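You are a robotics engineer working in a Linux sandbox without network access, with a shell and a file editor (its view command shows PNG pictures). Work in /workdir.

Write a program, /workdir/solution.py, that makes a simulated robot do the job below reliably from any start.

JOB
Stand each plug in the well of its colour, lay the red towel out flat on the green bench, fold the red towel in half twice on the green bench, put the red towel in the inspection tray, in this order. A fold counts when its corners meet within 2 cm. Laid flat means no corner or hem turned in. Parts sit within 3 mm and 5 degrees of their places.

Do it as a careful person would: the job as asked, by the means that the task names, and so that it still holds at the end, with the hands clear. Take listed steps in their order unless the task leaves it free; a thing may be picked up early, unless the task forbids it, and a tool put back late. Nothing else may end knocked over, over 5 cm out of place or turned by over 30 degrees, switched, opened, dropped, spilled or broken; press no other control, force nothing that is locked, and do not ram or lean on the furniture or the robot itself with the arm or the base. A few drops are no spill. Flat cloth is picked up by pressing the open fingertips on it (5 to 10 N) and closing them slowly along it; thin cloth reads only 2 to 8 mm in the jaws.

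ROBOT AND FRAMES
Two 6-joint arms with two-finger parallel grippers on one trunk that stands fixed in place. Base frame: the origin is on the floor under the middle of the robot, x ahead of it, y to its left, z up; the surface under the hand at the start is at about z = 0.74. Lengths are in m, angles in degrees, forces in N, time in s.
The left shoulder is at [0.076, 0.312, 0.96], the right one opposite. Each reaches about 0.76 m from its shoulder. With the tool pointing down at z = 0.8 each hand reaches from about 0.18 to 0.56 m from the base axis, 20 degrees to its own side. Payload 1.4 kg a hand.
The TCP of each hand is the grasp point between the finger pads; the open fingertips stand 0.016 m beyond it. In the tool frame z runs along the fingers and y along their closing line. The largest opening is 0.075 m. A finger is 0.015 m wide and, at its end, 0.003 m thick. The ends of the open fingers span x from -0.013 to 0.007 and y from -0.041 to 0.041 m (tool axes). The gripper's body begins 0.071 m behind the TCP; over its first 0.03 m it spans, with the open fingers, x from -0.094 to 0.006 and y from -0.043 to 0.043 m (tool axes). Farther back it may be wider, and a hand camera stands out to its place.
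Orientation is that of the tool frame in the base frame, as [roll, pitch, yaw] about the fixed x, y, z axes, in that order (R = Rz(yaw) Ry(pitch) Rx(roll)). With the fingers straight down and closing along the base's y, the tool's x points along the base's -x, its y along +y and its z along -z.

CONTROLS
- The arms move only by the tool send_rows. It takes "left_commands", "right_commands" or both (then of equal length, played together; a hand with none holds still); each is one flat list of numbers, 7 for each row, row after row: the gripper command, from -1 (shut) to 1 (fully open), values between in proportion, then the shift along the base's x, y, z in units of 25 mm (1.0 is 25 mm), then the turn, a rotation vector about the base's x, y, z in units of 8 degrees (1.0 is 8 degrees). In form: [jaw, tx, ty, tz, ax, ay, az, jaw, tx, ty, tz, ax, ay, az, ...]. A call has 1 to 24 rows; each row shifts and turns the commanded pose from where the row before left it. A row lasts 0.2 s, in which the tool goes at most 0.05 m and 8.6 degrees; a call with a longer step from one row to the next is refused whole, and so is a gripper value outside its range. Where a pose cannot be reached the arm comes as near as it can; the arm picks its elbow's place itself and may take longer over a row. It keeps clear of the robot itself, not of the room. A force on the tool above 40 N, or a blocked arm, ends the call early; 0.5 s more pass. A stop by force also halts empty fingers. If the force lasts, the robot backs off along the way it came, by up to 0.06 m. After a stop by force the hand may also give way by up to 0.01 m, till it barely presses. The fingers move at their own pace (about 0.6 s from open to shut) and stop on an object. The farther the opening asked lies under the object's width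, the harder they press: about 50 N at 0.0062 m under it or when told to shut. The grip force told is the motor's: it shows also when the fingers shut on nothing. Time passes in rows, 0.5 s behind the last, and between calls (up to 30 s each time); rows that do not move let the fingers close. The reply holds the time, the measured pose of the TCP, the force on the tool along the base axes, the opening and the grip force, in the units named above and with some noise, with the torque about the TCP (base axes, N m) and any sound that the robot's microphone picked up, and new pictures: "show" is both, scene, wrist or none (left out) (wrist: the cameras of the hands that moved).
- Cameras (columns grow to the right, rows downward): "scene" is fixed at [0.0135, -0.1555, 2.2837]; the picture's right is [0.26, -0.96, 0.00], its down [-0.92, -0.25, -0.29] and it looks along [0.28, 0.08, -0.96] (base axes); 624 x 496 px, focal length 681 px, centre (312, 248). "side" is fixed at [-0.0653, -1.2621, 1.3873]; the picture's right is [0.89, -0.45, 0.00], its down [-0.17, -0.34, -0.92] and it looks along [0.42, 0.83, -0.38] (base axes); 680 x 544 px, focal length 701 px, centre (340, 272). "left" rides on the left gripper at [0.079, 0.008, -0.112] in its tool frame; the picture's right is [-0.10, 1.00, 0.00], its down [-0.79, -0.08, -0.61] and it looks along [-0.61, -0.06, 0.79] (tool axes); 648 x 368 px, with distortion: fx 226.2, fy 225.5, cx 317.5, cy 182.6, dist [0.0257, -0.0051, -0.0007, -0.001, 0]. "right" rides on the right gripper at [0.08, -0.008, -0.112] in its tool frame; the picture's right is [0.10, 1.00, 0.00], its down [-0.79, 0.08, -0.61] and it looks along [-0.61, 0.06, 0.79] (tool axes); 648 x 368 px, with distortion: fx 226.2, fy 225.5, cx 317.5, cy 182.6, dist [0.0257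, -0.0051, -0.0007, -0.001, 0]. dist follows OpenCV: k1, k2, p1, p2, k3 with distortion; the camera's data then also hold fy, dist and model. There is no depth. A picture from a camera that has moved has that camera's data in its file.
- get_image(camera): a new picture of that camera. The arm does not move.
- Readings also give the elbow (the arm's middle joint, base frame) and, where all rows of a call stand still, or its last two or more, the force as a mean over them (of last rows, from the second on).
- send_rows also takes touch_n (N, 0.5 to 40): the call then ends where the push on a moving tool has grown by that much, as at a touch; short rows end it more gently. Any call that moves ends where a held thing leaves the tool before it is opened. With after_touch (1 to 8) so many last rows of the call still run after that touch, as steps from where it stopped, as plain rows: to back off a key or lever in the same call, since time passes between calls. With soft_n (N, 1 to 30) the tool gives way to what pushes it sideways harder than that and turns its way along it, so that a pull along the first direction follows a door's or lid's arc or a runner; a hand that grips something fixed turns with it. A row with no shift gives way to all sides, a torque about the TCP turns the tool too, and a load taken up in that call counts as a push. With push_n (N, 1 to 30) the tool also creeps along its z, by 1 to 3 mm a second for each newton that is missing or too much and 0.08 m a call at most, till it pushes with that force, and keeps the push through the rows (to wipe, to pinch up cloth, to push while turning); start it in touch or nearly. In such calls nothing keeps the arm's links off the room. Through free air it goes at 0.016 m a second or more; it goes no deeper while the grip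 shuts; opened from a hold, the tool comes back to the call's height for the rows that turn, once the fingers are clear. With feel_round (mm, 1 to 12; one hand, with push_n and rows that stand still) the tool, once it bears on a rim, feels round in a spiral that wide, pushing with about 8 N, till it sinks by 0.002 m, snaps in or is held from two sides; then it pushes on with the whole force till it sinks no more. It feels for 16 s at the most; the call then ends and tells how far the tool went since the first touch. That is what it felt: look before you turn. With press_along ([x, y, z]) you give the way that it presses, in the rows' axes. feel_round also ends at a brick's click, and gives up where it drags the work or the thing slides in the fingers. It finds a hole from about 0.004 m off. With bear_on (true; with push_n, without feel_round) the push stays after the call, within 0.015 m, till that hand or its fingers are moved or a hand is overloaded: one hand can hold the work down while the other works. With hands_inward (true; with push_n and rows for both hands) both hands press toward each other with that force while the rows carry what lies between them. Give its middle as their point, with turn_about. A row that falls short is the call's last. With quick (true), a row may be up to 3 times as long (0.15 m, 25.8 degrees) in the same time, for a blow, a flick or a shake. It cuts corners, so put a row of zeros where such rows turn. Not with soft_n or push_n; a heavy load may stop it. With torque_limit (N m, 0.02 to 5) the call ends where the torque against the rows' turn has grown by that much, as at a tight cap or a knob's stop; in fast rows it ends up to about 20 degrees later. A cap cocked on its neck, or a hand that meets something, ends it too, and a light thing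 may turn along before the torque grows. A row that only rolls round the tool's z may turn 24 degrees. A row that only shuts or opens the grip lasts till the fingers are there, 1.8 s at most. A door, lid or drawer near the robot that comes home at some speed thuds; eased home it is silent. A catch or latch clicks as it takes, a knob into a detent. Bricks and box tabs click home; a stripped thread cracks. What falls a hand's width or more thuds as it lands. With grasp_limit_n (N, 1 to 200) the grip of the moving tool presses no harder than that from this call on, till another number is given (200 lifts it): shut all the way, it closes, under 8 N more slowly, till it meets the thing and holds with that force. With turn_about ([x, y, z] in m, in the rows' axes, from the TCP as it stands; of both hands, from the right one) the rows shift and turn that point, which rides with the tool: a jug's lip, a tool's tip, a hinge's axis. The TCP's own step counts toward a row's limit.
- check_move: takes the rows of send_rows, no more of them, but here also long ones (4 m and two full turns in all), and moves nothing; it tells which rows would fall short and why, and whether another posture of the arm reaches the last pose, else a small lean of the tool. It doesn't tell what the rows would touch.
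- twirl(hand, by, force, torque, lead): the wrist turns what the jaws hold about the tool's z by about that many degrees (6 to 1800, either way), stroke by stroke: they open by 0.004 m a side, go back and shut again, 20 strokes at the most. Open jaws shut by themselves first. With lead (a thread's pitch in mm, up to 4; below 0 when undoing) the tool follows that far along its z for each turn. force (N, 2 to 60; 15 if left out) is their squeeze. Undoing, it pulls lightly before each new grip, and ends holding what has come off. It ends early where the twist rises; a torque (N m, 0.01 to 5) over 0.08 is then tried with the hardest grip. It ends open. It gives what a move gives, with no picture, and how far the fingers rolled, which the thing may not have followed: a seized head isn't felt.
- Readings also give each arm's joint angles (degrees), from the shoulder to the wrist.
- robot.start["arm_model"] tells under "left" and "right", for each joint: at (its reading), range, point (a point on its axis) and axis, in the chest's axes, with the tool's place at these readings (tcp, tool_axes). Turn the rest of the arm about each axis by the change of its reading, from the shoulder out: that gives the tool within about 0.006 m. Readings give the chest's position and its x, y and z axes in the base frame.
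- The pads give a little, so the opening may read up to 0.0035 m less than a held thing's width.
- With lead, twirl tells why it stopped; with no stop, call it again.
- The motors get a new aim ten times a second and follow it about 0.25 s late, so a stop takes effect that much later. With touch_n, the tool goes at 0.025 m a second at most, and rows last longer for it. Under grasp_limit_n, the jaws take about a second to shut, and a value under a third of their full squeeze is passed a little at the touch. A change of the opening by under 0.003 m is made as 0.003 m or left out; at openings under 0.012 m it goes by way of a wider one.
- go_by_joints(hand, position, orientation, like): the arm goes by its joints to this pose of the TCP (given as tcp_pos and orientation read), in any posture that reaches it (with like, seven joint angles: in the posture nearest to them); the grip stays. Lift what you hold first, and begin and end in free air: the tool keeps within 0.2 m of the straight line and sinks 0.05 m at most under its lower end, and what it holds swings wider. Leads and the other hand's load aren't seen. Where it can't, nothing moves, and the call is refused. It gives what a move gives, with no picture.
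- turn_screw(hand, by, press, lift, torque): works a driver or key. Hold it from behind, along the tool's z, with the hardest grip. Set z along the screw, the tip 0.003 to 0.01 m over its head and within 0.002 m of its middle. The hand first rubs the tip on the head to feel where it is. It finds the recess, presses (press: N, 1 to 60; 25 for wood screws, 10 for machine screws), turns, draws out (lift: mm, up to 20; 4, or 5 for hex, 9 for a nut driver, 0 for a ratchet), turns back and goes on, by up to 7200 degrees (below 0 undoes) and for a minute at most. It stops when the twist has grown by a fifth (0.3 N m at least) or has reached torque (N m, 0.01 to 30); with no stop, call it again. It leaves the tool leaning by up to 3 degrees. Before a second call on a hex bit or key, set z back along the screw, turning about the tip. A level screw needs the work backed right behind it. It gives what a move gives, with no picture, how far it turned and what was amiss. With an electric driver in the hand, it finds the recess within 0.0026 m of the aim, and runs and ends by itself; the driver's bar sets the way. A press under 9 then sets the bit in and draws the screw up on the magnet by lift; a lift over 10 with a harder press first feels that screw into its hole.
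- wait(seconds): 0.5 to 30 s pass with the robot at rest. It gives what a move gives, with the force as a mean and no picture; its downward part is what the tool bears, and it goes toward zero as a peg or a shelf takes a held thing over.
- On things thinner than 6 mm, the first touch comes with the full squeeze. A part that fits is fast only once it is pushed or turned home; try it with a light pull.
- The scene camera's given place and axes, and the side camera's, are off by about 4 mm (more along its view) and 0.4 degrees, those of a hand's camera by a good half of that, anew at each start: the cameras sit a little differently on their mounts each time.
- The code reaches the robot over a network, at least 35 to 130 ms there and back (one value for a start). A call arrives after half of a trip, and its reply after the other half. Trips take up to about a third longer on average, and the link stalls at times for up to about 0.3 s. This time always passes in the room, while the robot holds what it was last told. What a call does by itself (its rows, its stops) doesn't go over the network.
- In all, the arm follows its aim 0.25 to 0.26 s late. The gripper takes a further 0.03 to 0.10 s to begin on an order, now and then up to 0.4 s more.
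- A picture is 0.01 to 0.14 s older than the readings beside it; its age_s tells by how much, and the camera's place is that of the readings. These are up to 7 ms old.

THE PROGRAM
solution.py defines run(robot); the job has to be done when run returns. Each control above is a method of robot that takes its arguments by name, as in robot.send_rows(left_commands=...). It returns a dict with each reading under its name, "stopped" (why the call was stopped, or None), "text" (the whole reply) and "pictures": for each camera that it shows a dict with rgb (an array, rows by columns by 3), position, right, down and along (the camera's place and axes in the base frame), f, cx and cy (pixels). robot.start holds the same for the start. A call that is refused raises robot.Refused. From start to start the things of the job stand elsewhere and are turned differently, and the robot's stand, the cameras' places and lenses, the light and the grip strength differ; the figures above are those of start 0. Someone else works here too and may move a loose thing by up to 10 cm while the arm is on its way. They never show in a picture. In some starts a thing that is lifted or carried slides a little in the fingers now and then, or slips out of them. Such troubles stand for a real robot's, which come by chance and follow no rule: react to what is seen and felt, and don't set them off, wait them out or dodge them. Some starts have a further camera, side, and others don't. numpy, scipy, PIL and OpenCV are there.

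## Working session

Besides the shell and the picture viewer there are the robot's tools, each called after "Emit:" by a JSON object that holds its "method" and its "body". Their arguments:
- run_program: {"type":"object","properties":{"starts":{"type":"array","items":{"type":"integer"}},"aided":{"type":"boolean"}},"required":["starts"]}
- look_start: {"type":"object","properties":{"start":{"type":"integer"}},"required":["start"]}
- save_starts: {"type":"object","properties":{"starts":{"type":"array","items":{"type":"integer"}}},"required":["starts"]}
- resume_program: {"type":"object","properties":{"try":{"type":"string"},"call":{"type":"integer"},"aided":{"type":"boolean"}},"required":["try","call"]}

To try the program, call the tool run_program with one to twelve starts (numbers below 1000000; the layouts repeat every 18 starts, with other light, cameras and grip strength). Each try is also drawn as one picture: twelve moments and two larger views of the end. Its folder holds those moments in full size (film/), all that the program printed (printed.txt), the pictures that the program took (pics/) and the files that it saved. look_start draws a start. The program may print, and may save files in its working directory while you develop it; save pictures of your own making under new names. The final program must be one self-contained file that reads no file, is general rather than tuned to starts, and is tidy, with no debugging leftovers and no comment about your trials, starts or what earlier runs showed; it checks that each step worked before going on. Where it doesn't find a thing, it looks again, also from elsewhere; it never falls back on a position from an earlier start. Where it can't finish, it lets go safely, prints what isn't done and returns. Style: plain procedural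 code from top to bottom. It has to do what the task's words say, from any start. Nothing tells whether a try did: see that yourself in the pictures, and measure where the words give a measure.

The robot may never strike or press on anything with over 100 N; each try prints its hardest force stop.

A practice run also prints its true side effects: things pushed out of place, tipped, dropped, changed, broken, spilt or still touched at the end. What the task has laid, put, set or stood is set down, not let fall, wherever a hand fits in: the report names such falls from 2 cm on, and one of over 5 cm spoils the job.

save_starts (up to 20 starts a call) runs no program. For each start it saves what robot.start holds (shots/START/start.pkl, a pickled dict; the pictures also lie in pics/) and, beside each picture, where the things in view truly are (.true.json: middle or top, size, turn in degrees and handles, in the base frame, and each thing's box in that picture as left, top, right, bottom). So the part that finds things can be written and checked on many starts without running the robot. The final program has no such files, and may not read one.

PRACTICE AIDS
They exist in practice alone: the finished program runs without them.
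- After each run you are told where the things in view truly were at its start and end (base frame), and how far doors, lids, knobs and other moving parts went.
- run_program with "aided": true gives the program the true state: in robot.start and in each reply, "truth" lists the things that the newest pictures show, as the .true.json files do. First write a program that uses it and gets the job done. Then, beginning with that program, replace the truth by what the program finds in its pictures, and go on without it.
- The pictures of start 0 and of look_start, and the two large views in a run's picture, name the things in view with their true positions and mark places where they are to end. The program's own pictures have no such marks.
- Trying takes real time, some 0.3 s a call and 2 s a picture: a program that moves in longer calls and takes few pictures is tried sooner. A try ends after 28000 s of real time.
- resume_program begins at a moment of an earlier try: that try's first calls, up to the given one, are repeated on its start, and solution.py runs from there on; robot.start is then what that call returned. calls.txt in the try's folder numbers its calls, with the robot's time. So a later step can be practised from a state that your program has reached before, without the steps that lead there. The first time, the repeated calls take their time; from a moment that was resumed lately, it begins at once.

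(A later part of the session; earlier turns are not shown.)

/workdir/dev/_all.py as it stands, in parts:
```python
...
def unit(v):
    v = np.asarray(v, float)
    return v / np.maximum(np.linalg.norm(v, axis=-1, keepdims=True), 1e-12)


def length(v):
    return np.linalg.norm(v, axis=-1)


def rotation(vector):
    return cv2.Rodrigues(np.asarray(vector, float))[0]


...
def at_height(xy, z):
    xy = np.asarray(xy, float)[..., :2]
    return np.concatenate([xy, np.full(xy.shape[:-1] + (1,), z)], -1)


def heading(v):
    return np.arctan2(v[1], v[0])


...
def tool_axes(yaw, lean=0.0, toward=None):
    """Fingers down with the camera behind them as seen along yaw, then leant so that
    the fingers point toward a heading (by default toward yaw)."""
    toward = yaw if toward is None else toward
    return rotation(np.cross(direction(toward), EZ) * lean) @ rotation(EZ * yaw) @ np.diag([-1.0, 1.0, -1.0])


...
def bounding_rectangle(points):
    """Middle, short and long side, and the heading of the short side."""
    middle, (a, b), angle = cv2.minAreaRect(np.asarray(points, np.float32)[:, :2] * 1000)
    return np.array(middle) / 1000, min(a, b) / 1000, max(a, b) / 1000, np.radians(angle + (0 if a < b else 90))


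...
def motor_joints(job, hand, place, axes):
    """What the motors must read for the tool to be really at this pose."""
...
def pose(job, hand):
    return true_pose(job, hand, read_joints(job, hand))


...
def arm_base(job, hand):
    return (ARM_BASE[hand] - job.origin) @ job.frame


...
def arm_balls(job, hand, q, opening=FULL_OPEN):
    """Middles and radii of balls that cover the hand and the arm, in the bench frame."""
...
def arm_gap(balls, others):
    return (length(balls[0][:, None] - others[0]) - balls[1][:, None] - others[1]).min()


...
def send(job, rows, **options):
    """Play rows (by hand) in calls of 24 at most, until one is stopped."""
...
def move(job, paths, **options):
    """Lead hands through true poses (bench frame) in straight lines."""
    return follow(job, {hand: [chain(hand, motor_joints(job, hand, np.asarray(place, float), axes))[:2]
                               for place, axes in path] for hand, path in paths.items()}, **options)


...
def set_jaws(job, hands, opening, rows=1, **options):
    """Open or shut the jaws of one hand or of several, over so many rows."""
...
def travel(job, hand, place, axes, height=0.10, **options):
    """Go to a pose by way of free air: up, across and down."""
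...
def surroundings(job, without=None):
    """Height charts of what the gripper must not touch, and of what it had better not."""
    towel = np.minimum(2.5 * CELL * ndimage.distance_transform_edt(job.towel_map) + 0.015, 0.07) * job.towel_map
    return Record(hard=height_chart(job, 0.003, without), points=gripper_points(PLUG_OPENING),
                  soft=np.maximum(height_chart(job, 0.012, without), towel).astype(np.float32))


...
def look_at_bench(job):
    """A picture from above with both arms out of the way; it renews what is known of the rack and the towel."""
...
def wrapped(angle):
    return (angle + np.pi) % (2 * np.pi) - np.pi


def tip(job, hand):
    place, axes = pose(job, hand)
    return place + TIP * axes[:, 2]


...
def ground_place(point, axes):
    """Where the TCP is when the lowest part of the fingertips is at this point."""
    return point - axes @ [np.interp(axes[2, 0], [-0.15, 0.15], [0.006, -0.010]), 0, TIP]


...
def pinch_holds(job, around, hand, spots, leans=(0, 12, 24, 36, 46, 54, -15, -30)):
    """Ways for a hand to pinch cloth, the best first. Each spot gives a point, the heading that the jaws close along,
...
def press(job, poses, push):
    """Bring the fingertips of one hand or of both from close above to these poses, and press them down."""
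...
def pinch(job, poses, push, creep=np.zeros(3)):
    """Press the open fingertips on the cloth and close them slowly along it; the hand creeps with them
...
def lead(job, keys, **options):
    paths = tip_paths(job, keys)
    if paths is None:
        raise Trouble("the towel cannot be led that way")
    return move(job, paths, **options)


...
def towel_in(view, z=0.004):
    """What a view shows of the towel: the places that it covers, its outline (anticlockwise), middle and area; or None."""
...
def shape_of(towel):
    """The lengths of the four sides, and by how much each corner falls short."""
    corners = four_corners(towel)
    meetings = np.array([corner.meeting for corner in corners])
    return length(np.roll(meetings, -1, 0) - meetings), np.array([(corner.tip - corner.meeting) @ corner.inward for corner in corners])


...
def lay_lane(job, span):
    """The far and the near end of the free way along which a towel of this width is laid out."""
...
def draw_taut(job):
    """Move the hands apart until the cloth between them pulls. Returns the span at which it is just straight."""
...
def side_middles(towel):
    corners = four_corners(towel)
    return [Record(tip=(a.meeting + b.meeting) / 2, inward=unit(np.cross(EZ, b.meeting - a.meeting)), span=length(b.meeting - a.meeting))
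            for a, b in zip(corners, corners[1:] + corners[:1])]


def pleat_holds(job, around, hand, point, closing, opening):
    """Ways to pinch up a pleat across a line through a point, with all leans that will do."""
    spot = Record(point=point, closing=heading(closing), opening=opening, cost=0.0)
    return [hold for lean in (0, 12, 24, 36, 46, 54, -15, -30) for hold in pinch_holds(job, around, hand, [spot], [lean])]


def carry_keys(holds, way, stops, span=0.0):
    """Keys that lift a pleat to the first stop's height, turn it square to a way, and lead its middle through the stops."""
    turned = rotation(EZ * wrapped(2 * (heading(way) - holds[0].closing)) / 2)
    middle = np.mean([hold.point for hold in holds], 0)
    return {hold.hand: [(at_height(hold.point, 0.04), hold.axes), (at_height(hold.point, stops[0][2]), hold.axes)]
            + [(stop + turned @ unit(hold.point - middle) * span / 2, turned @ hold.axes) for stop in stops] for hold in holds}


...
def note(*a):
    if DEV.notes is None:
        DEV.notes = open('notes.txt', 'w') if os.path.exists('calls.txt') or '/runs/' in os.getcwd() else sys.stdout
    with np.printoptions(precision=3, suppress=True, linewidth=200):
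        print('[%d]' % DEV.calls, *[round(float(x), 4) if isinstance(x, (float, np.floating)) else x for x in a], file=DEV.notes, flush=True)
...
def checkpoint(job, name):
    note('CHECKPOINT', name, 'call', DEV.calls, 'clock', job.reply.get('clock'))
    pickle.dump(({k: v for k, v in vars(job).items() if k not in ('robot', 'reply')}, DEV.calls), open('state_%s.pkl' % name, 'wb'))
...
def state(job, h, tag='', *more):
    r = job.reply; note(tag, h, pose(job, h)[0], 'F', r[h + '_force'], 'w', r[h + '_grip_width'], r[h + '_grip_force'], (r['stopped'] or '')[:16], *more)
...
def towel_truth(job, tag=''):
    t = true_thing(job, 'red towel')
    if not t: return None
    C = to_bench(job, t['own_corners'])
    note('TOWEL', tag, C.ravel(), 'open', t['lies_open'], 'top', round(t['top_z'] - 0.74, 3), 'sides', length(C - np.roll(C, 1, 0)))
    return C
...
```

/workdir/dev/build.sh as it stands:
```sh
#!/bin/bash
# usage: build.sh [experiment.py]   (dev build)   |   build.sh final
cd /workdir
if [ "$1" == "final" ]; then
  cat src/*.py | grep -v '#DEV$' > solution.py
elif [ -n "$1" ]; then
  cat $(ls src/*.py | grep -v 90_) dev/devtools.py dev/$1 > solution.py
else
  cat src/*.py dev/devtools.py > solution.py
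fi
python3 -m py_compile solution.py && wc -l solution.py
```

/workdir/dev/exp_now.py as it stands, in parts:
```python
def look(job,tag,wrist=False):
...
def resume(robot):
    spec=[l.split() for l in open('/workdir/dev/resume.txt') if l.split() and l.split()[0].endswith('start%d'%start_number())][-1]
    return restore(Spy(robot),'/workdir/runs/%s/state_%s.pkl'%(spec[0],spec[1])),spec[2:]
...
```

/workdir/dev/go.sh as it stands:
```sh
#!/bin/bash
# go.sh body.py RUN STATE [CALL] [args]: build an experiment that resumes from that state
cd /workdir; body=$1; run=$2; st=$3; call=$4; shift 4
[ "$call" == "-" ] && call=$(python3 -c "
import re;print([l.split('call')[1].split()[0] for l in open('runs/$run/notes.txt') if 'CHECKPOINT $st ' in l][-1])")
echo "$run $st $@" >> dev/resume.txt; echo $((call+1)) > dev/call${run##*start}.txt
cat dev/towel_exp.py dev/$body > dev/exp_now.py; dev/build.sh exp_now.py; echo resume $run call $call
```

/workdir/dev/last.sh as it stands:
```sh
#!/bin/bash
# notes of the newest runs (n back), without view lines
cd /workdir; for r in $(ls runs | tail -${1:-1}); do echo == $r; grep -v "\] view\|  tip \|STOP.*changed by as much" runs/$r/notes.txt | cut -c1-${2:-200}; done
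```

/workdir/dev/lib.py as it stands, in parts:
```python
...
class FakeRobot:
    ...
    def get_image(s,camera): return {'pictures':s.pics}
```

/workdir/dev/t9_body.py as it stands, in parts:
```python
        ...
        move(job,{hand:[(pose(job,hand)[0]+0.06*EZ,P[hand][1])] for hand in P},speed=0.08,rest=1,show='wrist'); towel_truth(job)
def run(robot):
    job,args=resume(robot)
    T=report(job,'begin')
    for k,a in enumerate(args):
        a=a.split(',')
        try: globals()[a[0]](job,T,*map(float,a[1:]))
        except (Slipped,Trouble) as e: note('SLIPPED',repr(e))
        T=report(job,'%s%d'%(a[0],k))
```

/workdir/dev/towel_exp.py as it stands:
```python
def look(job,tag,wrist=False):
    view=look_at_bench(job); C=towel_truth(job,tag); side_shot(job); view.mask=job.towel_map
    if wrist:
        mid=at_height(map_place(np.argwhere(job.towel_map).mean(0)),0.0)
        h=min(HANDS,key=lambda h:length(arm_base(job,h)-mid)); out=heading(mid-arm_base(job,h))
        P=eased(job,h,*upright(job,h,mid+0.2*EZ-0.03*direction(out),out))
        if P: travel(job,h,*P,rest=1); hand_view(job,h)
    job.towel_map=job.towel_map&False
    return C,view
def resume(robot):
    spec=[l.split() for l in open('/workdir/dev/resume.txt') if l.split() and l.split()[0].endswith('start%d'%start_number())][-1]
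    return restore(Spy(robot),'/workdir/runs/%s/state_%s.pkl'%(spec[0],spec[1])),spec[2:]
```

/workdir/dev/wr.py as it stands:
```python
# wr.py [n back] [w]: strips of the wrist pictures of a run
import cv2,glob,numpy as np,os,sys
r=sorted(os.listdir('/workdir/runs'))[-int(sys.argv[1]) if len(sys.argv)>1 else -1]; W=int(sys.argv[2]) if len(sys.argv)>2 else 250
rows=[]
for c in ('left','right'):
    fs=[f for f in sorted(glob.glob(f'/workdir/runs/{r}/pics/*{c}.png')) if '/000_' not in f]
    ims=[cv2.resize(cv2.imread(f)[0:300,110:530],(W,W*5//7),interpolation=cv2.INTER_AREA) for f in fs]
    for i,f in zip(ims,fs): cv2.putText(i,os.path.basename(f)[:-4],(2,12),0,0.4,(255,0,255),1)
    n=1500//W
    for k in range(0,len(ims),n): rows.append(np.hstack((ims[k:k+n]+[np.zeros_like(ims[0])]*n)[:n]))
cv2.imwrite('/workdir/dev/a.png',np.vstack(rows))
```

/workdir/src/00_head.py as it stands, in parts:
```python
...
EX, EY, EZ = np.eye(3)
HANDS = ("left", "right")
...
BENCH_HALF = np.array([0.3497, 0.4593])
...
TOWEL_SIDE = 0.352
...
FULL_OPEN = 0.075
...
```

Emit:
{"method": "resume_program", "body": {"try": "022_start5", "call": 321, "aided": true}}

```text
start 5: the program ran to its end; ended at 589 s after 33 calls; force stops 0; side effects: none; picture: runs/034_start5/film.png
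truly, at the start (base frame, m): white setting plug middle [0.359, 0.187, 0.768], turned -33.0 degrees; yellow setting plug middle [0.316, 0.2, 0.768], turned -112.0 degrees; orange setting plug middle [0.542, 0.149, 0.768], turned 27.0 degrees; green setting plug middle [0.463, 0.13, 0.768], turned -95.0 degrees; blue setting plug middle [0.477, 0.247, 0.768], turned -91.0 degrees; black setting plug middle [0.356, 0.131, 0.768], turned -125.0 degrees; red towel middle [0.462, -0.087, 0.76], its own corners [[0.484, -0.096, 0.741], [0.523, -0.2, 0.755], [0.392, -0.033, 0.741], [0.467, 0.024, 0.741]], 21% lying open; green bench top [0.598, -0.18, 0.74], turned -90.0 degrees; inspection tray top [0.497, -0.47, 0.744], turned -90.0 degrees; inspection tray middle [0.458, -0.47, 0.752], turned -90.0 degrees
truly, at the end (base frame, m): white setting plug middle [0.344, -0.368, 0.776], turned -136.0 degrees; yellow setting plug middle [0.344, -0.408, 0.776], turned -105.0 degrees; orange setting plug middle [0.344, -0.448, 0.776], turned -92.0 degrees; green setting plug middle [0.344, -0.488, 0.776], turned 58.0 degrees; blue setting plug middle [0.344, -0.528, 0.776], turned 134.0 degrees; black setting plug middle [0.344, -0.568, 0.776], turned -46.0 degrees; red towel middle [0.364, -0.012, 0.735], its own corners [[0.227, -0.185, 0.678], [0.534, -0.191, 0.741], [0.537, 0.162, 0.748], [0.241, 0.165, 0.683]], 84% lying open; green bench top [0.598, -0.18, 0.74], turned -90.0 degrees; inspection tray top [0.497, -0.47, 0.744], turned -90.0 degrees; inspection tray middle [0.458, -0.47, 0.752], turned -90.0 degrees
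```

```bash
cd /workdir; dev/last.sh 1 130 | tail -36; python3 dev/wr.py 1 300
```

```text
== 034_start5
[323] TOWEL begin [-0.292 -0.004  0.003  0.    -0.008  0.001 -0.003  0.348  0.008 -0.308  0.337  0.021] open 0.9 top 0.021 sides [
[324] SHAPE begin 0.895 [346.117 313.616 349.082 323.606] [3.474 2.887 3.985 4.564] meet [-0.324  0.342 -0.315 -0.004 -0.001 -0.00
[324] CHECKPOINT begin call 324 clock 545.0
[324] strip 0.145 0.0315
[326] left -88.4625 -0.0175
[326] strip -0.145 0.0375
[328] right 91.5375 -0.0175
[331] on left [-0.271  0.318  0.017] F [-0.2, -0.4, 4.8] w 0.0116 0.0  [0.171 0.125 1.47 ]
[331] on right [-0.256  0.024  0.016] F [-1.7, 0.3, 4.9] w 0.0116 0.0  [ 0.609 -0.222  0.291]
[332] open left [-0.277  0.318  0.017] F [2.0, -0.9, 8.4] w 0.0326 0.0 
[332] open right [-0.261  0.024  0.016] F [3.2, 1.5, 5.5] w 0.0332 0.0 
[332] TOWEL  [-0.286 -0.005  0.004  0.    -0.008  0.001 -0.003  0.348  0.007 -0.305  0.341  0.022] open 0.9 top 0.022 sides [0.347
[333] open left [-0.288  0.318  0.017] F [3.3, -0.9, 5.8] w 0.0537 0.0 
[333] open right [-0.272  0.022  0.016] F [3.9, 0.3, 6.6] w 0.0534 0.0 
[333] TOWEL  [-0.305 -0.007  0.005 -0.008 -0.006  0.001 -0.016  0.349  0.008 -0.327  0.341  0.024] open 0.92 top 0.024 sides [0.34
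[334] open left [-0.297  0.319  0.017] F [2.2, -1.1, 5.5] w 0.0746 0.1 
[334] open right [-0.282  0.022  0.016] F [2.5, 1.5, 5.9] w 0.0748 0.0 
[334] TOWEL  [-0.326 -0.008  0.003 -0.028 -0.011  0.001 -0.03   0.344  0.008 -0.347  0.341  0.024] open 0.91 top 0.024 sides [0.35
[335] TOWEL  [-0.327 -0.007  0.005 -0.029 -0.011  0.001 -0.03   0.344  0.008 -0.334  0.341  0.02 ] open 0.9 top 0.02 sides [0.348 
[335] strip 0.0 0.0337
[340] left -88.4625 -0.0175
[346] on left [-0.264  0.172  0.018] F [1.1, -1.9, 5.4] w 0.0121 0.0  [ 0.679 -1.094  2.126]
[347] open left [-0.27   0.172  0.018] F [3.5, -3.0, 6.1] w 0.0328 0.1 
[347] TOWEL  [-0.325 -0.003  0.005 -0.029 -0.011  0.001 -0.029  0.344  0.007 -0.332  0.339  0.02 ] open 0.9 top 0.02 sides [0.342 
[348] open left [-0.28   0.173  0.018] F [3.6, -2.1, 6.3] w 0.0536 0.0 
[348] TOWEL  [-0.339 -0.005  0.007 -0.042 -0.009  0.001 -0.04   0.343  0.008 -0.383  0.34  -0.026] open 0.93 top 0.015 sides [0.34
[349] open left [-0.291  0.172  0.018] F [3.5, -1.6, 6.0] w 0.0743 0.2 
[349] TOWEL  [-0.369 -0.004 -0.061 -0.063 -0.011  0.001 -0.06   0.342  0.008 -0.351  0.343 -0.057] open 0.84 top 0.008 sides [0.34
[350] TOWEL  [-0.369 -0.005 -0.063 -0.064 -0.011  0.001 -0.061  0.342  0.008 -0.358  0.345 -0.057] open 0.84 top 0.008 sides [0.35
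[353] TOWEL spreadjaw0 [-0.371 -0.005 -0.062 -0.064 -0.011  0.001 -0.061  0.342  0.008 -0.357  0.345 -0.057] open 0.84 top 0.008 s
[354] SHAPE spreadjaw0 0.835 [350.022 292.926 346.481 301.365] [8.319 4.39  3.526 4.193] meet [-0.36   0.345 -0.358 -0.005 -0.065 
[354] CHECKPOINT spreadjaw0 call 354 clock 588.8
```

View /workdir/dev/a.png

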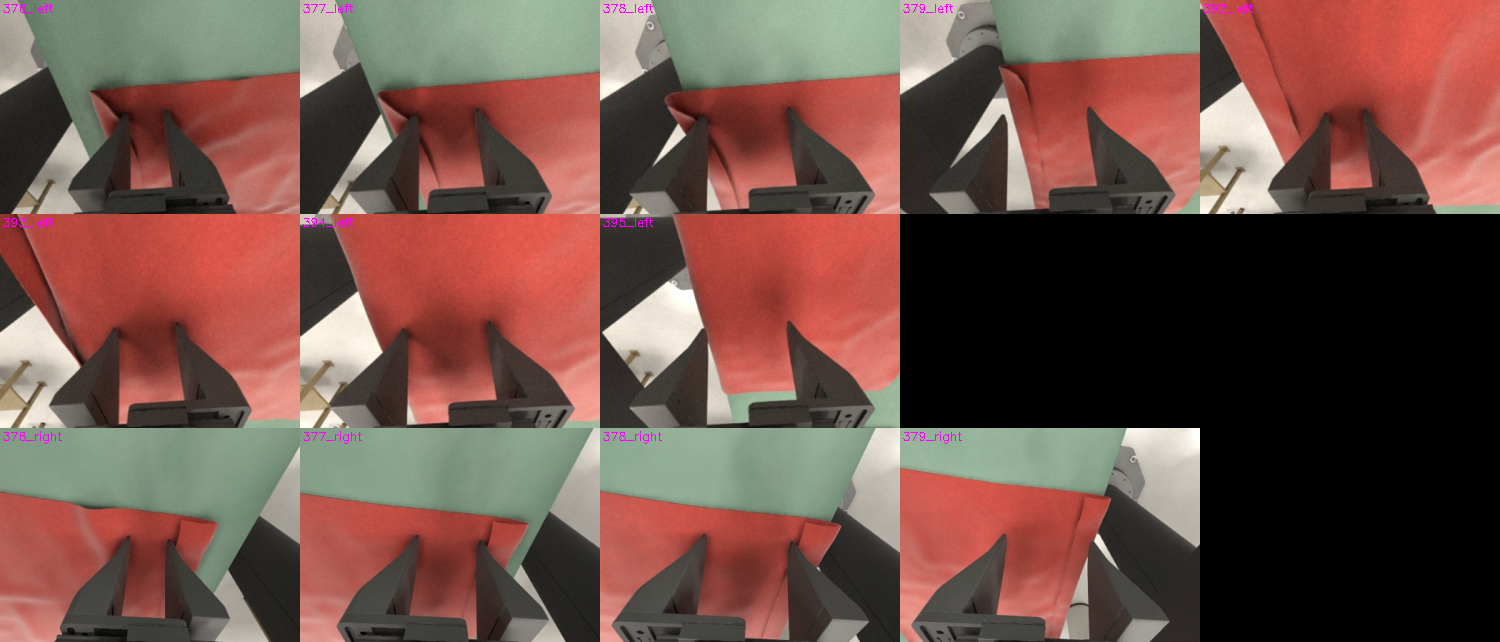

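```bash
cd /workdir; python3 - <<'E'
s=open('dev/t9_body.py').read()
new='''
def comb(job,T,push,inside,over):
    side=max(side_middles(T),key=lambda s:s.inward[0]); along=np.cross(EZ,side.inward); axes=tool_axes(0,np.radians(-15)); P={}
    for hand,s in zip(HANDS,(1,-1)):
        job.arms[hand].opening=FULL_OPEN; a=ground_place(side.tip+s*0.115*along+inside*side.inward,axes)
        travel(job,hand,a+0.03*EZ,axes,rest=1); P[hand]=(a,axes)
    press(job,P,push); out=side.tip[0]+BENCH_HALF[0]+over
    for by in (-out/2,-out/2,0.0,(over+0.06)/2,(over+0.06)/2):
        n=max(3,int(abs(by)/0.008))
        send(job,{h:[[1,*job.frame@EX*by/n/0.025,0,0,0]]*n for h in HANDS},push_n=push,press_along=[0,0,-1],show='wrist')
        for h in HANDS: state(job,h,'slid')
        towel_truth(job)
    move(job,{hand:[(pose(job,hand)[0]+0.06*EZ,axes)] for hand in P},speed=0.08,rest=1,show='wrist'); towel_truth(job)
def run(robot):'''
s=s.replace('def run(robot):',new.lstrip('\n'))
open('dev/t9_body.py','w').write(s)
E
dev/go.sh t9_body.py 022_start5 s1 321 comb,4,0.11,0.05
```

```text
2240 solution.py
resume 022_start5 call 321
```

Emit:
{"method": "resume_program", "body": {"try": "022_start5", "call": 321, "aided": true}}

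```text
start 5: the program ran to its end; ended at 577 s after 25 calls; force stops 0; side effects: none; picture: runs/035_start5/film.png
truly, at the start (base frame, m): white setting plug middle [0.359, 0.187, 0.768], turned -33.0 degrees; yellow setting plug middle [0.316, 0.2, 0.768], turned -112.0 degrees; orange setting plug middle [0.542, 0.149, 0.768], turned 27.0 degrees; green setting plug middle [0.463, 0.13, 0.768], turned -95.0 degrees; blue setting plug middle [0.477, 0.247, 0.768], turned -91.0 degrees; black setting plug middle [0.356, 0.131, 0.768], turned -125.0 degrees; red towel middle [0.462, -0.087, 0.76], its own corners [[0.484, -0.096, 0.741], [0.523, -0.2, 0.755], [0.392, -0.033, 0.741], [0.467, 0.024, 0.741]], 21% lying open; green bench top [0.598, -0.18, 0.74], turned -90.0 degrees; inspection tray top [0.497, -0.47, 0.744], turned -90.0 degrees; inspection tray middle [0.458, -0.47, 0.752], turned -90.0 degrees
truly, at the end (base frame, m): white setting plug middle [0.344, -0.368, 0.776], turned -136.0 degrees; yellow setting plug middle [0.344, -0.408, 0.776], turned -105.0 degrees; orange setting plug middle [0.344, -0.448, 0.776], turned -92.0 degrees; green setting plug middle [0.344, -0.488, 0.776], turned 58.0 degrees; blue setting plug middle [0.344, -0.528, 0.776], turned 134.0 degrees; black setting plug middle [0.344, -0.568, 0.776], turned -46.0 degrees; red towel middle [0.436, -0.011, 0.741], its own corners [[0.262, -0.185, 0.743], [0.61, -0.188, 0.741], [0.606, 0.168, 0.746], [0.259, 0.16, 0.741]], 97% lying open; green bench top [0.598, -0.18, 0.74], turned -90.0 degrees; inspection tray top [0.497, -0.47, 0.744], turned -90.0 degrees
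```

```bash
cd /workdir; dev/last.sh 1 170 | tail -24; python3 dev/wr.py 1 250
```

```text
== 035_start5
[323] TOWEL begin [-0.292 -0.004  0.003  0.    -0.008  0.001 -0.003  0.348  0.008 -0.308  0.337  0.021] open 0.9 top 0.021 sides [0.342 0.292 0.356 0.305]
[324] SHAPE begin 0.895 [346.117 313.625 349.082 323.627] [3.474 2.887 3.991 4.579] meet [-0.324  0.342 -0.315 -0.004 -0.001 -0.006 -0.     0.343]
[324] CHECKPOINT begin call 324 clock 545.0
[335] slid left [-0.261  0.288  0.02 ] F [4.0, -1.1, 6.9] w 0.075 0.1 
[335] slid right [-0.254  0.056  0.018] F [3.4, 1.4, 5.8] w 0.075 0.2 
[335] TOWEL  [-0.334 -0.005  0.003 -0.04  -0.008  0.001 -0.048  0.348  0.008 -0.385  0.332 -0.028] open 0.91 top 0.015 sides [0.342 0.294 0.356 0.339]
[336] slid left [-0.301  0.288  0.019] F [4.1, -0.4, 6.5] w 0.075 0.0 
[336] slid right [-0.293  0.055  0.018] F [3.5, 1.7, 6.4] w 0.075 0.1 
[336] TOWEL  [-0.377 -0.005 -0.077 -0.081 -0.008  0.001 -0.088  0.347  0.008 -0.342  0.338 -0.083] open 0.79 top 0.008 sides [0.345 0.306 0.355 0.27 ]
[337] slid left [-0.301  0.288  0.019] F [4.2, -1.9, 5.7] w 0.075 0.0 
[337] slid right [-0.294  0.055  0.018] F [3.1, 0.7, 6.6] w 0.075 0.0 
[337] TOWEL  [-0.365 -0.005 -0.079 -0.081 -0.008  0.001 -0.088  0.347  0.008 -0.346  0.338 -0.084] open 0.78 top 0.008 sides [0.344 0.295 0.355 0.274]
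[338] slid left [-0.252  0.287  0.02 ] F [-2.4, -0.1, 4.3] w 0.075 0.1 
[338] slid right [-0.244  0.056  0.018] F [-3.2, -1.1, 4.6] w 0.075 0.1 
[338] TOWEL  [-0.376 -0.006 -0.028 -0.042 -0.009  0.001 -0.046  0.347  0.006 -0.371  0.337 -0.035] open 0.91 top 0.008 sides [0.343 0.335 0.356 0.328]
[339] slid left [-0.199  0.287  0.02 ] F [-4.4, 1.5, 5.0] w 0.075 0.1 
[339] slid right [-0.19   0.058  0.018] F [-5.6, -0.6, 4.4] w 0.075 0.1 
[339] TOWEL  [-0.336 -0.005  0.003  0.011 -0.008  0.001  0.008  0.348  0.006 -0.34   0.339  0.001] open 0.97 top 0.008 sides [0.344 0.347 0.356 0.348]
[340] TOWEL  [-0.336 -0.005  0.003  0.012 -0.008  0.001  0.008  0.348  0.006 -0.339  0.34   0.001] open 0.97 top 0.007 sides [0.345 0.348 0.356 0.347]
[345] TOWEL comb0 [-0.336 -0.005  0.003  0.012 -0.008  0.001  0.008  0.348  0.006 -0.339  0.34   0.001] open 0.97 top 0.007 sides [0.345 0.348 0.356 0.347]
[346] SHAPE comb0 0.97 [346.833 343.154 348.741 347.901] [7.84  4.842 3.96  4.422] meet [-0.337  0.342 -0.332 -0.005  0.011 -0.006  0.011  0.343]
[346] CHECKPOINT comb0 call 346 clock 577.0
```

View /workdir/dev/a.png

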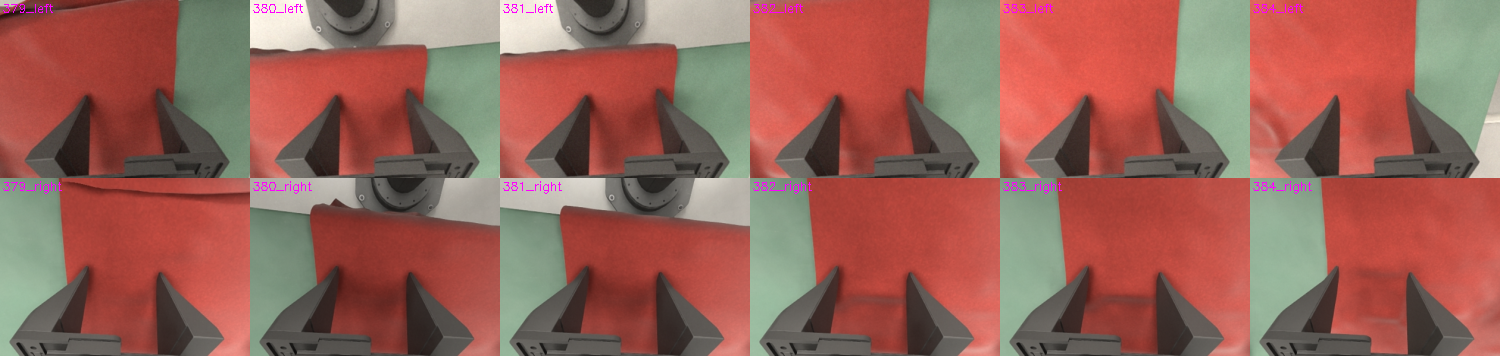

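```bash
cd /workdir; for r in 024_start6 025_start6 029_start6; do echo == $r; grep "TOWEL\|SHAPE\|pinched\|tips\|taut\|PLAN" runs/$r/notes.txt | cut -c1-210 | head -16; done; python3 dev/tw.py 029_start6 side 5 300 0 10
```

```text
== 024_start6
== 025_start6
[493] TOWEL begin [ 0.034  0.273  0.001 -0.313  0.24   0.005 -0.296 -0.088  0.015  0.048 -0.081  0.001] open 0.98 top 0.015 sides [0.354 0.349 0.329 0.344]
[494] SHAPE begin 0.975 [351.45  351.848 347.551 343.909] [ 6.32   9.723 15.567  8.953] meet [ 0.049 -0.079  0.036  0.273 -0.316  0.252 -0.295 -0.095] pair gaps [348.589 489.303 354.277 328.592 483.092 344.356]
[505] pinched left [-0.134  0.258  0.018] F [-2.2, -0.5, 9.0] w 0.0075 32.5  [-0.799 -0.191  3.459] [-0.48   0.704  2.069] [-1.564  1.997  1.965]
[517] pinched right [-0.12  -0.072  0.017] F [-2.2, -0.2, 10.3] w 0.0 7.3  [-0.072  0.402  4.542] [ 0.478 -0.972  0.77 ] [-0.993 -1.877  0.688]
[529] pinched right [-0.118 -0.069  0.017] F [1.2, 1.5, 9.9] w 0.0015 34.5  [ 0.396 -1.555  3.771] [ 0.542 -2.138  0.696] [ 2.236 -2.617  0.832]
[532] TOWEL raised [ 0.02   0.275  0.001 -0.281  0.254  0.006 -0.28  -0.082  0.013  0.033 -0.079  0.001] open 0.89 top 0.052 sides [0.354 0.302 0.336 0.313]
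[532]   tips [-0.133  0.255  0.039] [-0.12  -0.065  0.041]
[536] TOWEL lifted [-0.131  0.273  0.041 -0.151  0.251  0.048 -0.144 -0.079  0.049 -0.132 -0.079  0.042] open 0.09 top 0.214 sides [0.352 0.031 0.33  0.014]
[540]   taut 3 0.3386 [4.879 5.014]
[542] TOWEL hanging [ 0.003  0.25   0.045 -0.008  0.233  0.049 -0.018 -0.098  0.051 -0.006 -0.099  0.05 ] open 0.09 top 0.219 sides [0.349 0.021 0.331 0.012]
[545] TOWEL laid [-0.089  0.252  0.006 -0.104  0.236  0.011 -0.101 -0.105  0.001 -0.085 -0.103  0.001] open 0.51 top 0.015 sides [0.355 0.022 0.341 0.016]
[551] TOWEL f1 [-0.092  0.242  0.005 -0.107  0.227  0.01  -0.096 -0.113  0.001 -0.079 -0.11   0.001] open 0.51 top 0.017 sides [0.352 0.022 0.34  0.017]
[554] SHAPE f1 0.497 [354.483 172.85  353.002 177.13 ] [10.849  8.537  1.987  5.305] meet [-0.076 -0.112 -0.088  0.242 -0.26   0.236 -0.253 -0.116] pair gaps [ 21.794 355.045 352.263 340.297 338.281  17.263]
[566] pinched left [-0.129  0.059  0.019] F [0.3, 2.3, 7.3] w 0.0036 35.0  [-0.03   0.11   2.668] [-0.223 -0.286  1.554] [-31.235 -12.141   1.872]
[579] pinched right [-0.243  0.053  0.131] F [-1.6, -1.6, -1.0] w 0.0 0.1  [  7.223 -11.264 115.135] [  7.223 -11.264 115.135] [  8.019 -11.558 114.229]
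[590] pinched right [-0.248  0.063  0.127] F [0.1, -0.8, 0.7] w 0.0 42.3  [  0.653  -0.137 110.779] [  0.654  -0.237 110.78 ] [  0.944   0.37  110.359]
== 029_start6
[493] TOWEL begin [ 0.034  0.273  0.001 -0.313  0.24   0.005 -0.296 -0.088  0.015  0.048 -0.081  0.001] open 0.98 top 0.015 sides [0.354 0.349 0.329 0.344]
[494] SHAPE begin 0.975 [351.261 351.908 347.72  344.048] [ 6.36   9.701 15.631  9.007] meet [ 0.049 -0.079  0.036  0.272 -0.316  0.253 -0.295 -0.095] pair gaps [348.589 489.303 354.277 328.592 483.092 344.356]
[494] PLAN 1.8309 [('left', array([-0.133,  0.249,  0.   ]), -87, 12), ('right', array([-0.118, -0.072,  0.   ]), 93, 0)]
[509] pinched left [-0.134  0.246  0.019] F [-0.4, -0.1, 7.5] w 0.0108 33.1  [-0.015 -0.491  2.183] [-0.31  -0.296  2.085]
[509] pinched right [-0.117 -0.077  0.018] F [-1.3, 0.9, 8.6] w 0.0069 37.0  [-0.575 -0.096  0.891] [ 0.141 -2.365  2.485]
[514]   taut 2 0.3305 [4.059 4.591]
[516] TOWEL hanging [ 0.004  0.247  0.041 -0.012  0.241  0.031 -0.015 -0.085  0.025 -0.002 -0.1    0.056] open 0.07 top 0.207 sides [0.347 0.02  0.326 0.037]
[519] TOWEL laid [-0.095  0.251  0.001 -0.128  0.241  0.001 -0.137 -0.093  0.001 -0.11  -0.102  0.004] open 0.42 top 0.03 sides [0.353 0.034 0.334 0.029]
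[525] TOWEL f1 [-0.099  0.248  0.001 -0.132  0.237  0.001 -0.128 -0.096  0.001 -0.1   -0.104  0.002] open 0.47 top 0.019 sides [0.352 0.035 0.333 0.029]
[526] SHAPE f1 0.447 [355.486 164.719 351.424 150.899] [ 6.642 13.05   1.264  9.711] meet [-0.097 -0.102 -0.097  0.254 -0.262  0.247 -0.248 -0.104] pair gaps [ 34.785 345.22  352.003 333.024 342.5    29.138]
[526] PLAN 0.9985 [('right', array([-0.176,  0.082,  0.   ]), 1, 12)]
[537] pinched right [-0.172  0.081  0.018] F [-1.0, -1.1, 6.9] w 0.003 33.9  [ 0.837 -0.779  1.427] [ 1.825 -0.675  1.551]
[541] TOWEL hanging [-0.02   0.158  0.043 -0.039  0.144  0.035 -0.046  0.142  0.024 -0.046  0.114  0.028] open 0.09 top 0.205 sides [0.053 0.025 0.013 0.028]
[544] TOWEL laid [-0.041  0.05   0.022 -0.038  0.052  0.012 -0.041  0.048  0.028 -0.036  0.03   0.001] open 0.22 top 0.033 sides [0.029 0.011 0.017 0.033]
[548] TOWEL f2 [-0.037  0.052  0.022 -0.037  0.053  0.01  -0.037  0.05   0.028 -0.036  0.03   0.001] open 0.24 top 0.033 sides [0.03  0.012 0.018 0.034]
[551] SHAPE f2 0.227 [196.173 185.255 172.573 126.595] [  6.549  17.076  16.133 -17.482] meet [-0.024 -0.126 -0.026  0.07  -0.21   0.05  -0.15  -0.112] pair gaps [12.042  6.325 30.43  18.248 24.718 33.615]
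10grep: runs/024_start6/notes.txt: No such file or directory
```

View /workdir/dev/a.png

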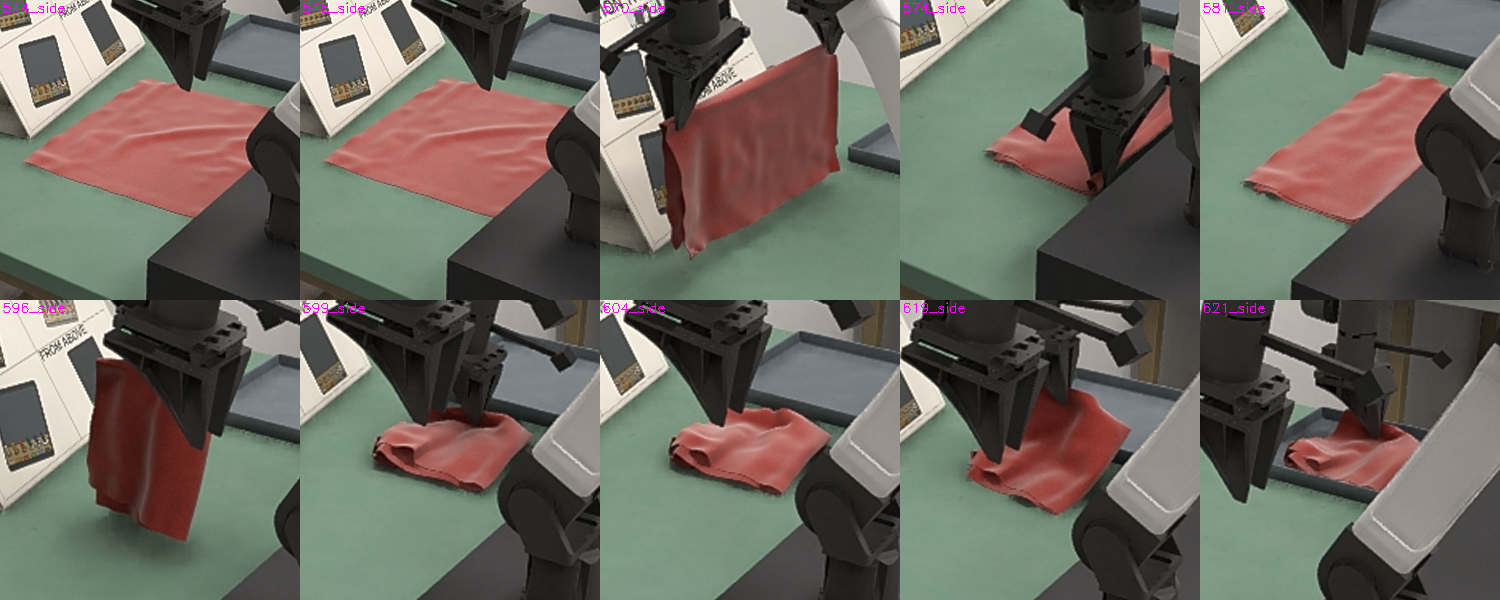

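```bash
cd /workdir; cat > dev/t10_body.py <<'E'
K=Record(open1=0.030,shift1=0.0,inset=0.014,roll=0,total=0.22,way=1,push=5,over=0.04,wipe=0.025,open2=0.07,shift2=0.0,roll2=0,total2=0.25,low=0.012,endz=0.012)
def gaps(C):
    return np.array([length(a-b) for a,b in itertools.combinations(C,2)])*1000
def report(job,tag,wrist=False):
    C,view=look(job,tag,wrist); T=towel_in(view); s,g=shape_of(T)
    note('SHAPE',tag,round(T.area/TOWEL_SIDE**2,3),s*1000,g*1000,'gaps',gaps(C))
    checkpoint(job,tag); return T
def truth(job,tag):
    job.robot.get_image(camera='side'); return towel_truth(job,tag)
def do_fold(job,holds,way,start,pleat,roll,total,creep=np.zeros(3)):
    poses={}
    for hold in holds:
        place=ground_place(hold.point,hold.axes); job.arms[hold.hand].opening=hold.opening
        travel(job,hold.hand,place+0.03*EZ,hold.axes,rest=1); poses[hold.hand]=place,hold.axes
    if not pinch(job,poses,K.push,creep): note('MISSED'); return
    for hold in holds: hold.point=tip(job,hold.hand)
    D=(TOWEL_SIDE-pleat)/2
    table=((0,D+0.035,0),(0,D+K.low,0.5),(0.05,D-0.012,0.7),(total-0.04,0.04,1),(total,0.02,1),(total,K.endz,1))
    stops=[at_height(start+g*way,z) for g,z,_ in table]
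    lead(job,{h:k[:2] for h,k in carry_keys(holds,way,stops).items()},speed=0.08,rest=1)
    keys=carry_keys(holds,way,stops,draw_taut(job) if len(poses)==2 else 0.0)
    for h in keys: keys[h]=[(p,rotation(np.cross(-way,EZ)*np.radians(roll)*r)@a) for (p,a),(_,_,r) in zip(keys[h][2:],table)]
    lead(job,{h:keys[h][:1] for h in keys},speed=0.08,rest=5); truth(job,'hanging')
    lead(job,{h:keys[h][1:] for h in keys},speed=0.08,rest=1); truth(job,'laid'); note('tips',[(tip(job,h),np.degrees(np.arcsin(pose(job,h)[1][:,2]@-way))) for h in keys])
    set_jaws(job,list(keys),0.02,rows=2)
    move(job,{h:[(pose(job,h)[0]+K.wipe*way+z*EZ,pose(job,h)[1]) for z in (0.0,0.07)] for h in keys},speed=0.06); truth(job,'free')
def f1(job,T):
    around,(far,near)=surroundings(job),lay_lane(job,TOWEL_SIDE); way=K.way*EX
    sides=sorted(side_middles(T),key=lambda side:side.inward[1])[::3]; ahead=unit(np.cross(sides[0].tip-sides[1].tip,EZ))
    holds=[pleat_holds(job,around,hand,side.tip+K.inset*side.inward-K.way*K.shift1*ahead,ahead,K.open1) for hand,side in zip(HANDS,sides)]
    holds=[min((h for h in hs if np.sin(h.yaw)*s<0),key=lambda h:h.cost) for hs,s in zip(holds,(1,-1))]
    do_fold(job,holds,way,near-0.005*EX if K.way>0 else near+(0.06+K.total)*EX,K.open1,K.roll,K.total)
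def f2(job,T):
    around=surroundings(job); sides=sorted(side_middles(T),key=lambda side:side.inward[1])[::3]; along=unit(sides[0].tip-sides[1].tip)
    mid=(sides[0].tip+sides[1].tip)/2
    hold=min(pleat_holds(job,around,'right',mid+K.shift2*along,along,K.open2),key=lambda h:h.cost)
    do_fold(job,[hold],-EY,np.array([-0.2,-0.05+K.total2,0]),K.open2,K.roll2,K.total2)
def comb(job,T):
    side=max(side_middles(T),key=lambda s:s.inward[0]); along=np.cross(EZ,side.inward); axes=tool_axes(0,np.radians(-15)); P={}
    for hand,s in zip(HANDS,(1,-1)):
        job.arms[hand].opening=FULL_OPEN; a=ground_place(side.tip+s*0.115*along+0.10*side.inward,axes)
        travel(job,hand,a+0.03*EZ,axes,rest=1); P[hand]=(a,axes)
    press(job,P,4); out=side.tip[0]+BENCH_HALF[0]+K.over; rows=[]
    for by in (-out,0.0,K.over+0.06):
        n=max(3,int(abs(by)/0.012)); rows+=[[1,*job.frame@EX*by/n/0.025,0,0,0]]*n
    send(job,{h:rows for h in HANDS},push_n=4,press_along=[0,0,-1])
    move(job,{hand:[(pose(job,hand)[0]+0.06*EZ,axes)] for hand in P},speed=0.08)
def run(robot):
    job,args=resume(robot); T=towel_in(look_at_bench(job)); job.towel_map&=False
    for k,a in enumerate(args):
        if '=' in a: setattr(K,a.split('=')[0],float(a.split('=')[1])); continue
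        try: globals()[a](job,T)
        except (Slipped,Trouble) as e: note('SLIPPED',repr(e))
        T=report(job,a)
E
dev/go.sh t10_body.py 035_start5 comb0 346 roll=30 f1 comb f2
```

```text
2210 solution.py
resume 035_start5 call 346
```

Emit:
{"method": "resume_program", "body": {"try": "035_start5", "call": 346, "aided": true}}

```text
start 5: the program ran to its end; ended at 681 s after 61 calls; force stops 0; side effects: none; picture: runs/036_start5/film.png
truly, at the start (base frame, m): white setting plug middle [0.359, 0.187, 0.768], turned -33.0 degrees; yellow setting plug middle [0.316, 0.2, 0.768], turned -112.0 degrees; orange setting plug middle [0.542, 0.149, 0.768], turned 27.0 degrees; green setting plug middle [0.463, 0.13, 0.768], turned -95.0 degrees; blue setting plug middle [0.477, 0.247, 0.768], turned -91.0 degrees; black setting plug middle [0.356, 0.131, 0.768], turned -125.0 degrees; red towel middle [0.462, -0.087, 0.76], its own corners [[0.484, -0.096, 0.741], [0.523, -0.2, 0.755], [0.392, -0.033, 0.741], [0.467, 0.024, 0.741]], 21% lying open; green bench top [0.598, -0.18, 0.74], turned -90.0 degrees; inspection tray top [0.497, -0.47, 0.744], turned -90.0 degrees; inspection tray middle [0.458, -0.47, 0.752], turned -90.0 degrees
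truly, at the end (base frame, m): white setting plug middle [0.344, -0.368, 0.776], turned -136.0 degrees; yellow setting plug middle [0.344, -0.408, 0.776], turned -105.0 degrees; orange setting plug middle [0.344, -0.448, 0.776], turned -92.0 degrees; green setting plug middle [0.344, -0.488, 0.776], turned 58.0 degrees; blue setting plug middle [0.344, -0.528, 0.776], turned 134.0 degrees; black setting plug middle [0.344, -0.568, 0.776], turned -46.0 degrees; red towel middle [0.395, -0.185, 0.748], its own corners [[0.302, -0.119, 0.741], [0.37, -0.104, 0.741], [0.314, -0.092, 0.741], [0.313, -0.094, 0.741]], 27% lying open; green bench top [0.598, -0.18, 0.74], turned -90.0 degrees; inspection tray top [0.497, -0.47, 0.744], turned -90.0 degrees
```

```bash
cd /workdir; dev/last.sh 1 190 | grep -v CHECK; python3 dev/tw.py 1 side 5 300
```

```text
== 036_start5
[363] pinched left [-0.162  0.333  0.018] F [-0.3, -0.8, 6.4] w 0.0024 35.2  [-0.188  0.663  1.351] [0.336 2.146 1.614]
[363] pinched right [-0.157  0.005  0.016] F [-2.5, 0.0, 6.1] w 0.0022 35.1  [ 0.346 -0.189  0.085] [ 3.162 -1.654  0.246]
[368]   taut 2 0.3376 [4.443 4.758]
[370] TOWEL hanging [-0.329  0.011  0.033 -0.314  0.009  0.032 -0.312  0.365  0.037 -0.316  0.36   0.037] open 0.07 top 0.211 sides [0.349 0.015 0.356 0.006]
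[373] TOWEL laid [-0.264  0.007  0.006 -0.256  0.007  0.001 -0.256  0.363  0.001 -0.263  0.36   0.001] open 0.48 top 0.028 sides [0.353 0.009 0.356 0.008]
[373] tips [(array([-0.102,  0.352,  0.015]), np.float64(7.050537059156976)), (array([-0.101,  0.019,  0.014]), np.float64(7.162221907876143))]
[376] TOWEL free [-0.264  0.008  0.007 -0.256  0.007  0.001 -0.256  0.362  0.001 -0.263  0.36   0.001] open 0.49 top 0.015 sides [0.352 0.01  0.355 0.007]
[381] TOWEL f1 [-0.264  0.008  0.007 -0.256  0.007  0.001 -0.256  0.362  0.001 -0.263  0.36   0.001] open 0.49 top 0.015 sides [0.352 0.01  0.355 0.007]
[382] SHAPE f1 0.496 [351.755 175.337 352.417 173.427] [6.507 7.735 2.545 2.541] gaps [ 10.05  354.141 352.053 355.    353.069   7.28 ]
[383] SLIPPED Trouble('the left arm has no clear way')
[384] TOWEL comb [-0.264  0.008  0.007 -0.256  0.007  0.001 -0.256  0.362  0.001 -0.263  0.36   0.001] open 0.49 top 0.015 sides [0.352 0.01  0.355 0.007]
[385] SHAPE comb 0.496 [352.12  173.366 352.123 175.444] [2.545 2.353 6.696 7.973] gaps [ 10.05  354.141 352.053 355.    353.069   7.28 ]
[393] pinched right [-0.173  0.187  0.017] F [-1.7, -2.1, 6.9] w 0.0046 36.0  [ 0.601 -0.232  0.62 ] [1.096 1.765 0.408]
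[397] TOWEL hanging [-0.272  0.177  0.023 -0.231  0.199  0.006 -0.274  0.21   0.022 -0.279  0.212  0.028] open 0.09 top 0.198 sides [0.036 0.05  0.047 0.008]
[400] TOWEL laid [-0.295  0.072  0.001 -0.228  0.087  0.001 -0.283  0.101  0.001 -0.285  0.101  0.002] open 0.24 top 0.044 sides [0.031 0.069 0.057 0.002]
[400] tips [(array([-0.199, -0.049,  0.014]), np.float64(0.25878389078530284))]
[403] TOWEL free [-0.296  0.061  0.001 -0.228  0.076  0.001 -0.284  0.088  0.001 -0.285  0.086  0.001] open 0.27 top 0.026 sides [0.027 0.07  0.057 0.002]
[406] TOWEL f2 [-0.296  0.061  0.001 -0.228  0.076  0.001 -0.284  0.088  0.001 -0.285  0.086  0.001] open 0.27 top 0.026 sides [0.027 0.07  0.057 0.002]
[407] SHAPE f2 0.257 [185.296 177.552 173.31  182.609] [11.536  9.166  8.095  7.738] gaps [69.635 29.547 27.313 57.271 57.871  2.236]
10
```

View /workdir/dev/a.png

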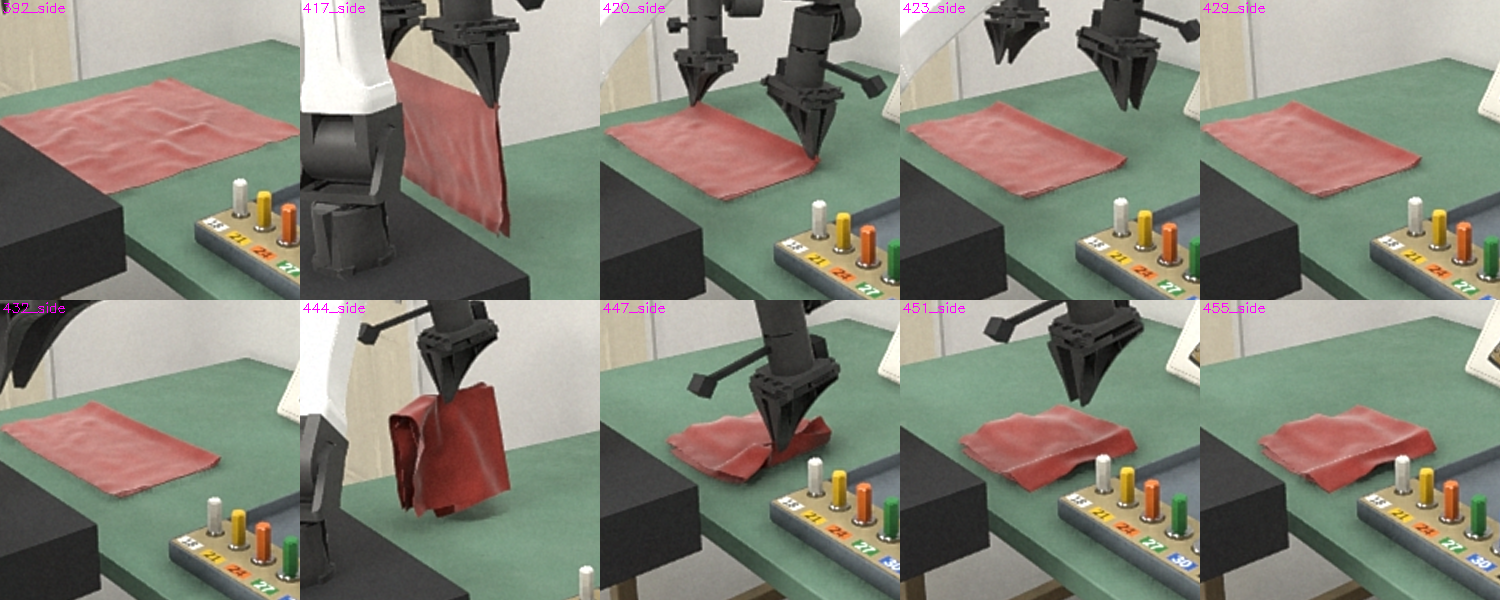

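```bash
cd /workdir; python3 - <<'E'
s=open('dev/t10_body.py').read()
new='''
def twist(job,T):
    hand='right'; mid,short,long,yaw=bounding_rectangle(T.outline); mid=at_height(mid,0); turn=-np.pi/2-wrapped(2*yaw)/2
    out=heading(mid-arm_base(job,hand)); axes=tool_axes(out-turn/2 if K.tw else 0.0); job.arms[hand].opening=FULL_OPEN
    if not K.tw: axes=tool_axes(np.pi/2)
    a=ground_place(mid,axes); travel(job,hand,a+0.03*EZ,axes,rest=1); press(job,{hand:(a,axes)},K.twpush)
    n=12
    for k in range(3):
        send(job,{hand:[[1,0,0,0,0,0,np.degrees(turn)/3/6/8]]*6},push_n=K.twpush,press_along=[0,0,-1]); state(job,hand,'twist'); truth(job,'tw')
    move(job,{hand:[(pose(job,hand)[0]+0.06*EZ,pose(job,hand)[1])]},speed=0.08)
def g2(job,T):
    around,(far,near)=surroundings(job),lay_lane(job,TOWEL_SIDE); way=EX
    sides=sorted(side_middles(T),key=lambda side:side.inward[1])[::3]; ahead=unit(np.cross(sides[0].tip-sides[1].tip,EZ))
    holds=[[h for h in pinch_holds(job,around,hand,[Record(point=side.tip+K.inset2*side.inward-K.shift2*ahead,closing=heading(ahead),opening=K.open2,cost=0)],[K.lean2]) if np.sin(h.yaw)*s<0][0] for hand,side,s in zip(HANDS,sides,(1,-1))]
    note('gap',arm_gap(*(arm_balls(job,h.hand,motor_joints(job,h.hand,ground_place(h.point,h.axes),h.axes),K.open2) for h in holds)))
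    do_fold(job,holds,way,near-0.005*EX,K.open2,K.roll2,K.total)
K.tw=1; K.twpush=5; K.inset2=0.016; K.lean2=30
def run(robot):'''
s=s.replace('def run(robot):',new.lstrip('\n'))
s=s.replace("rest=1); poses[hold.hand]=place,hold.axes\n","rest=1); poses[hold.hand]=place,hold.axes; job.arms[hold.hand].least_width=1e-4\n    for h in poses: job.arms[h].least_width=-1.0\n")
open('dev/t10_body.py','w').write(s)
E
dev/go.sh t10_body.py 036_start5 f1 382 twist open2=0.06 g2
```

```text
2227 solution.py
resume 036_start5 call 382
```

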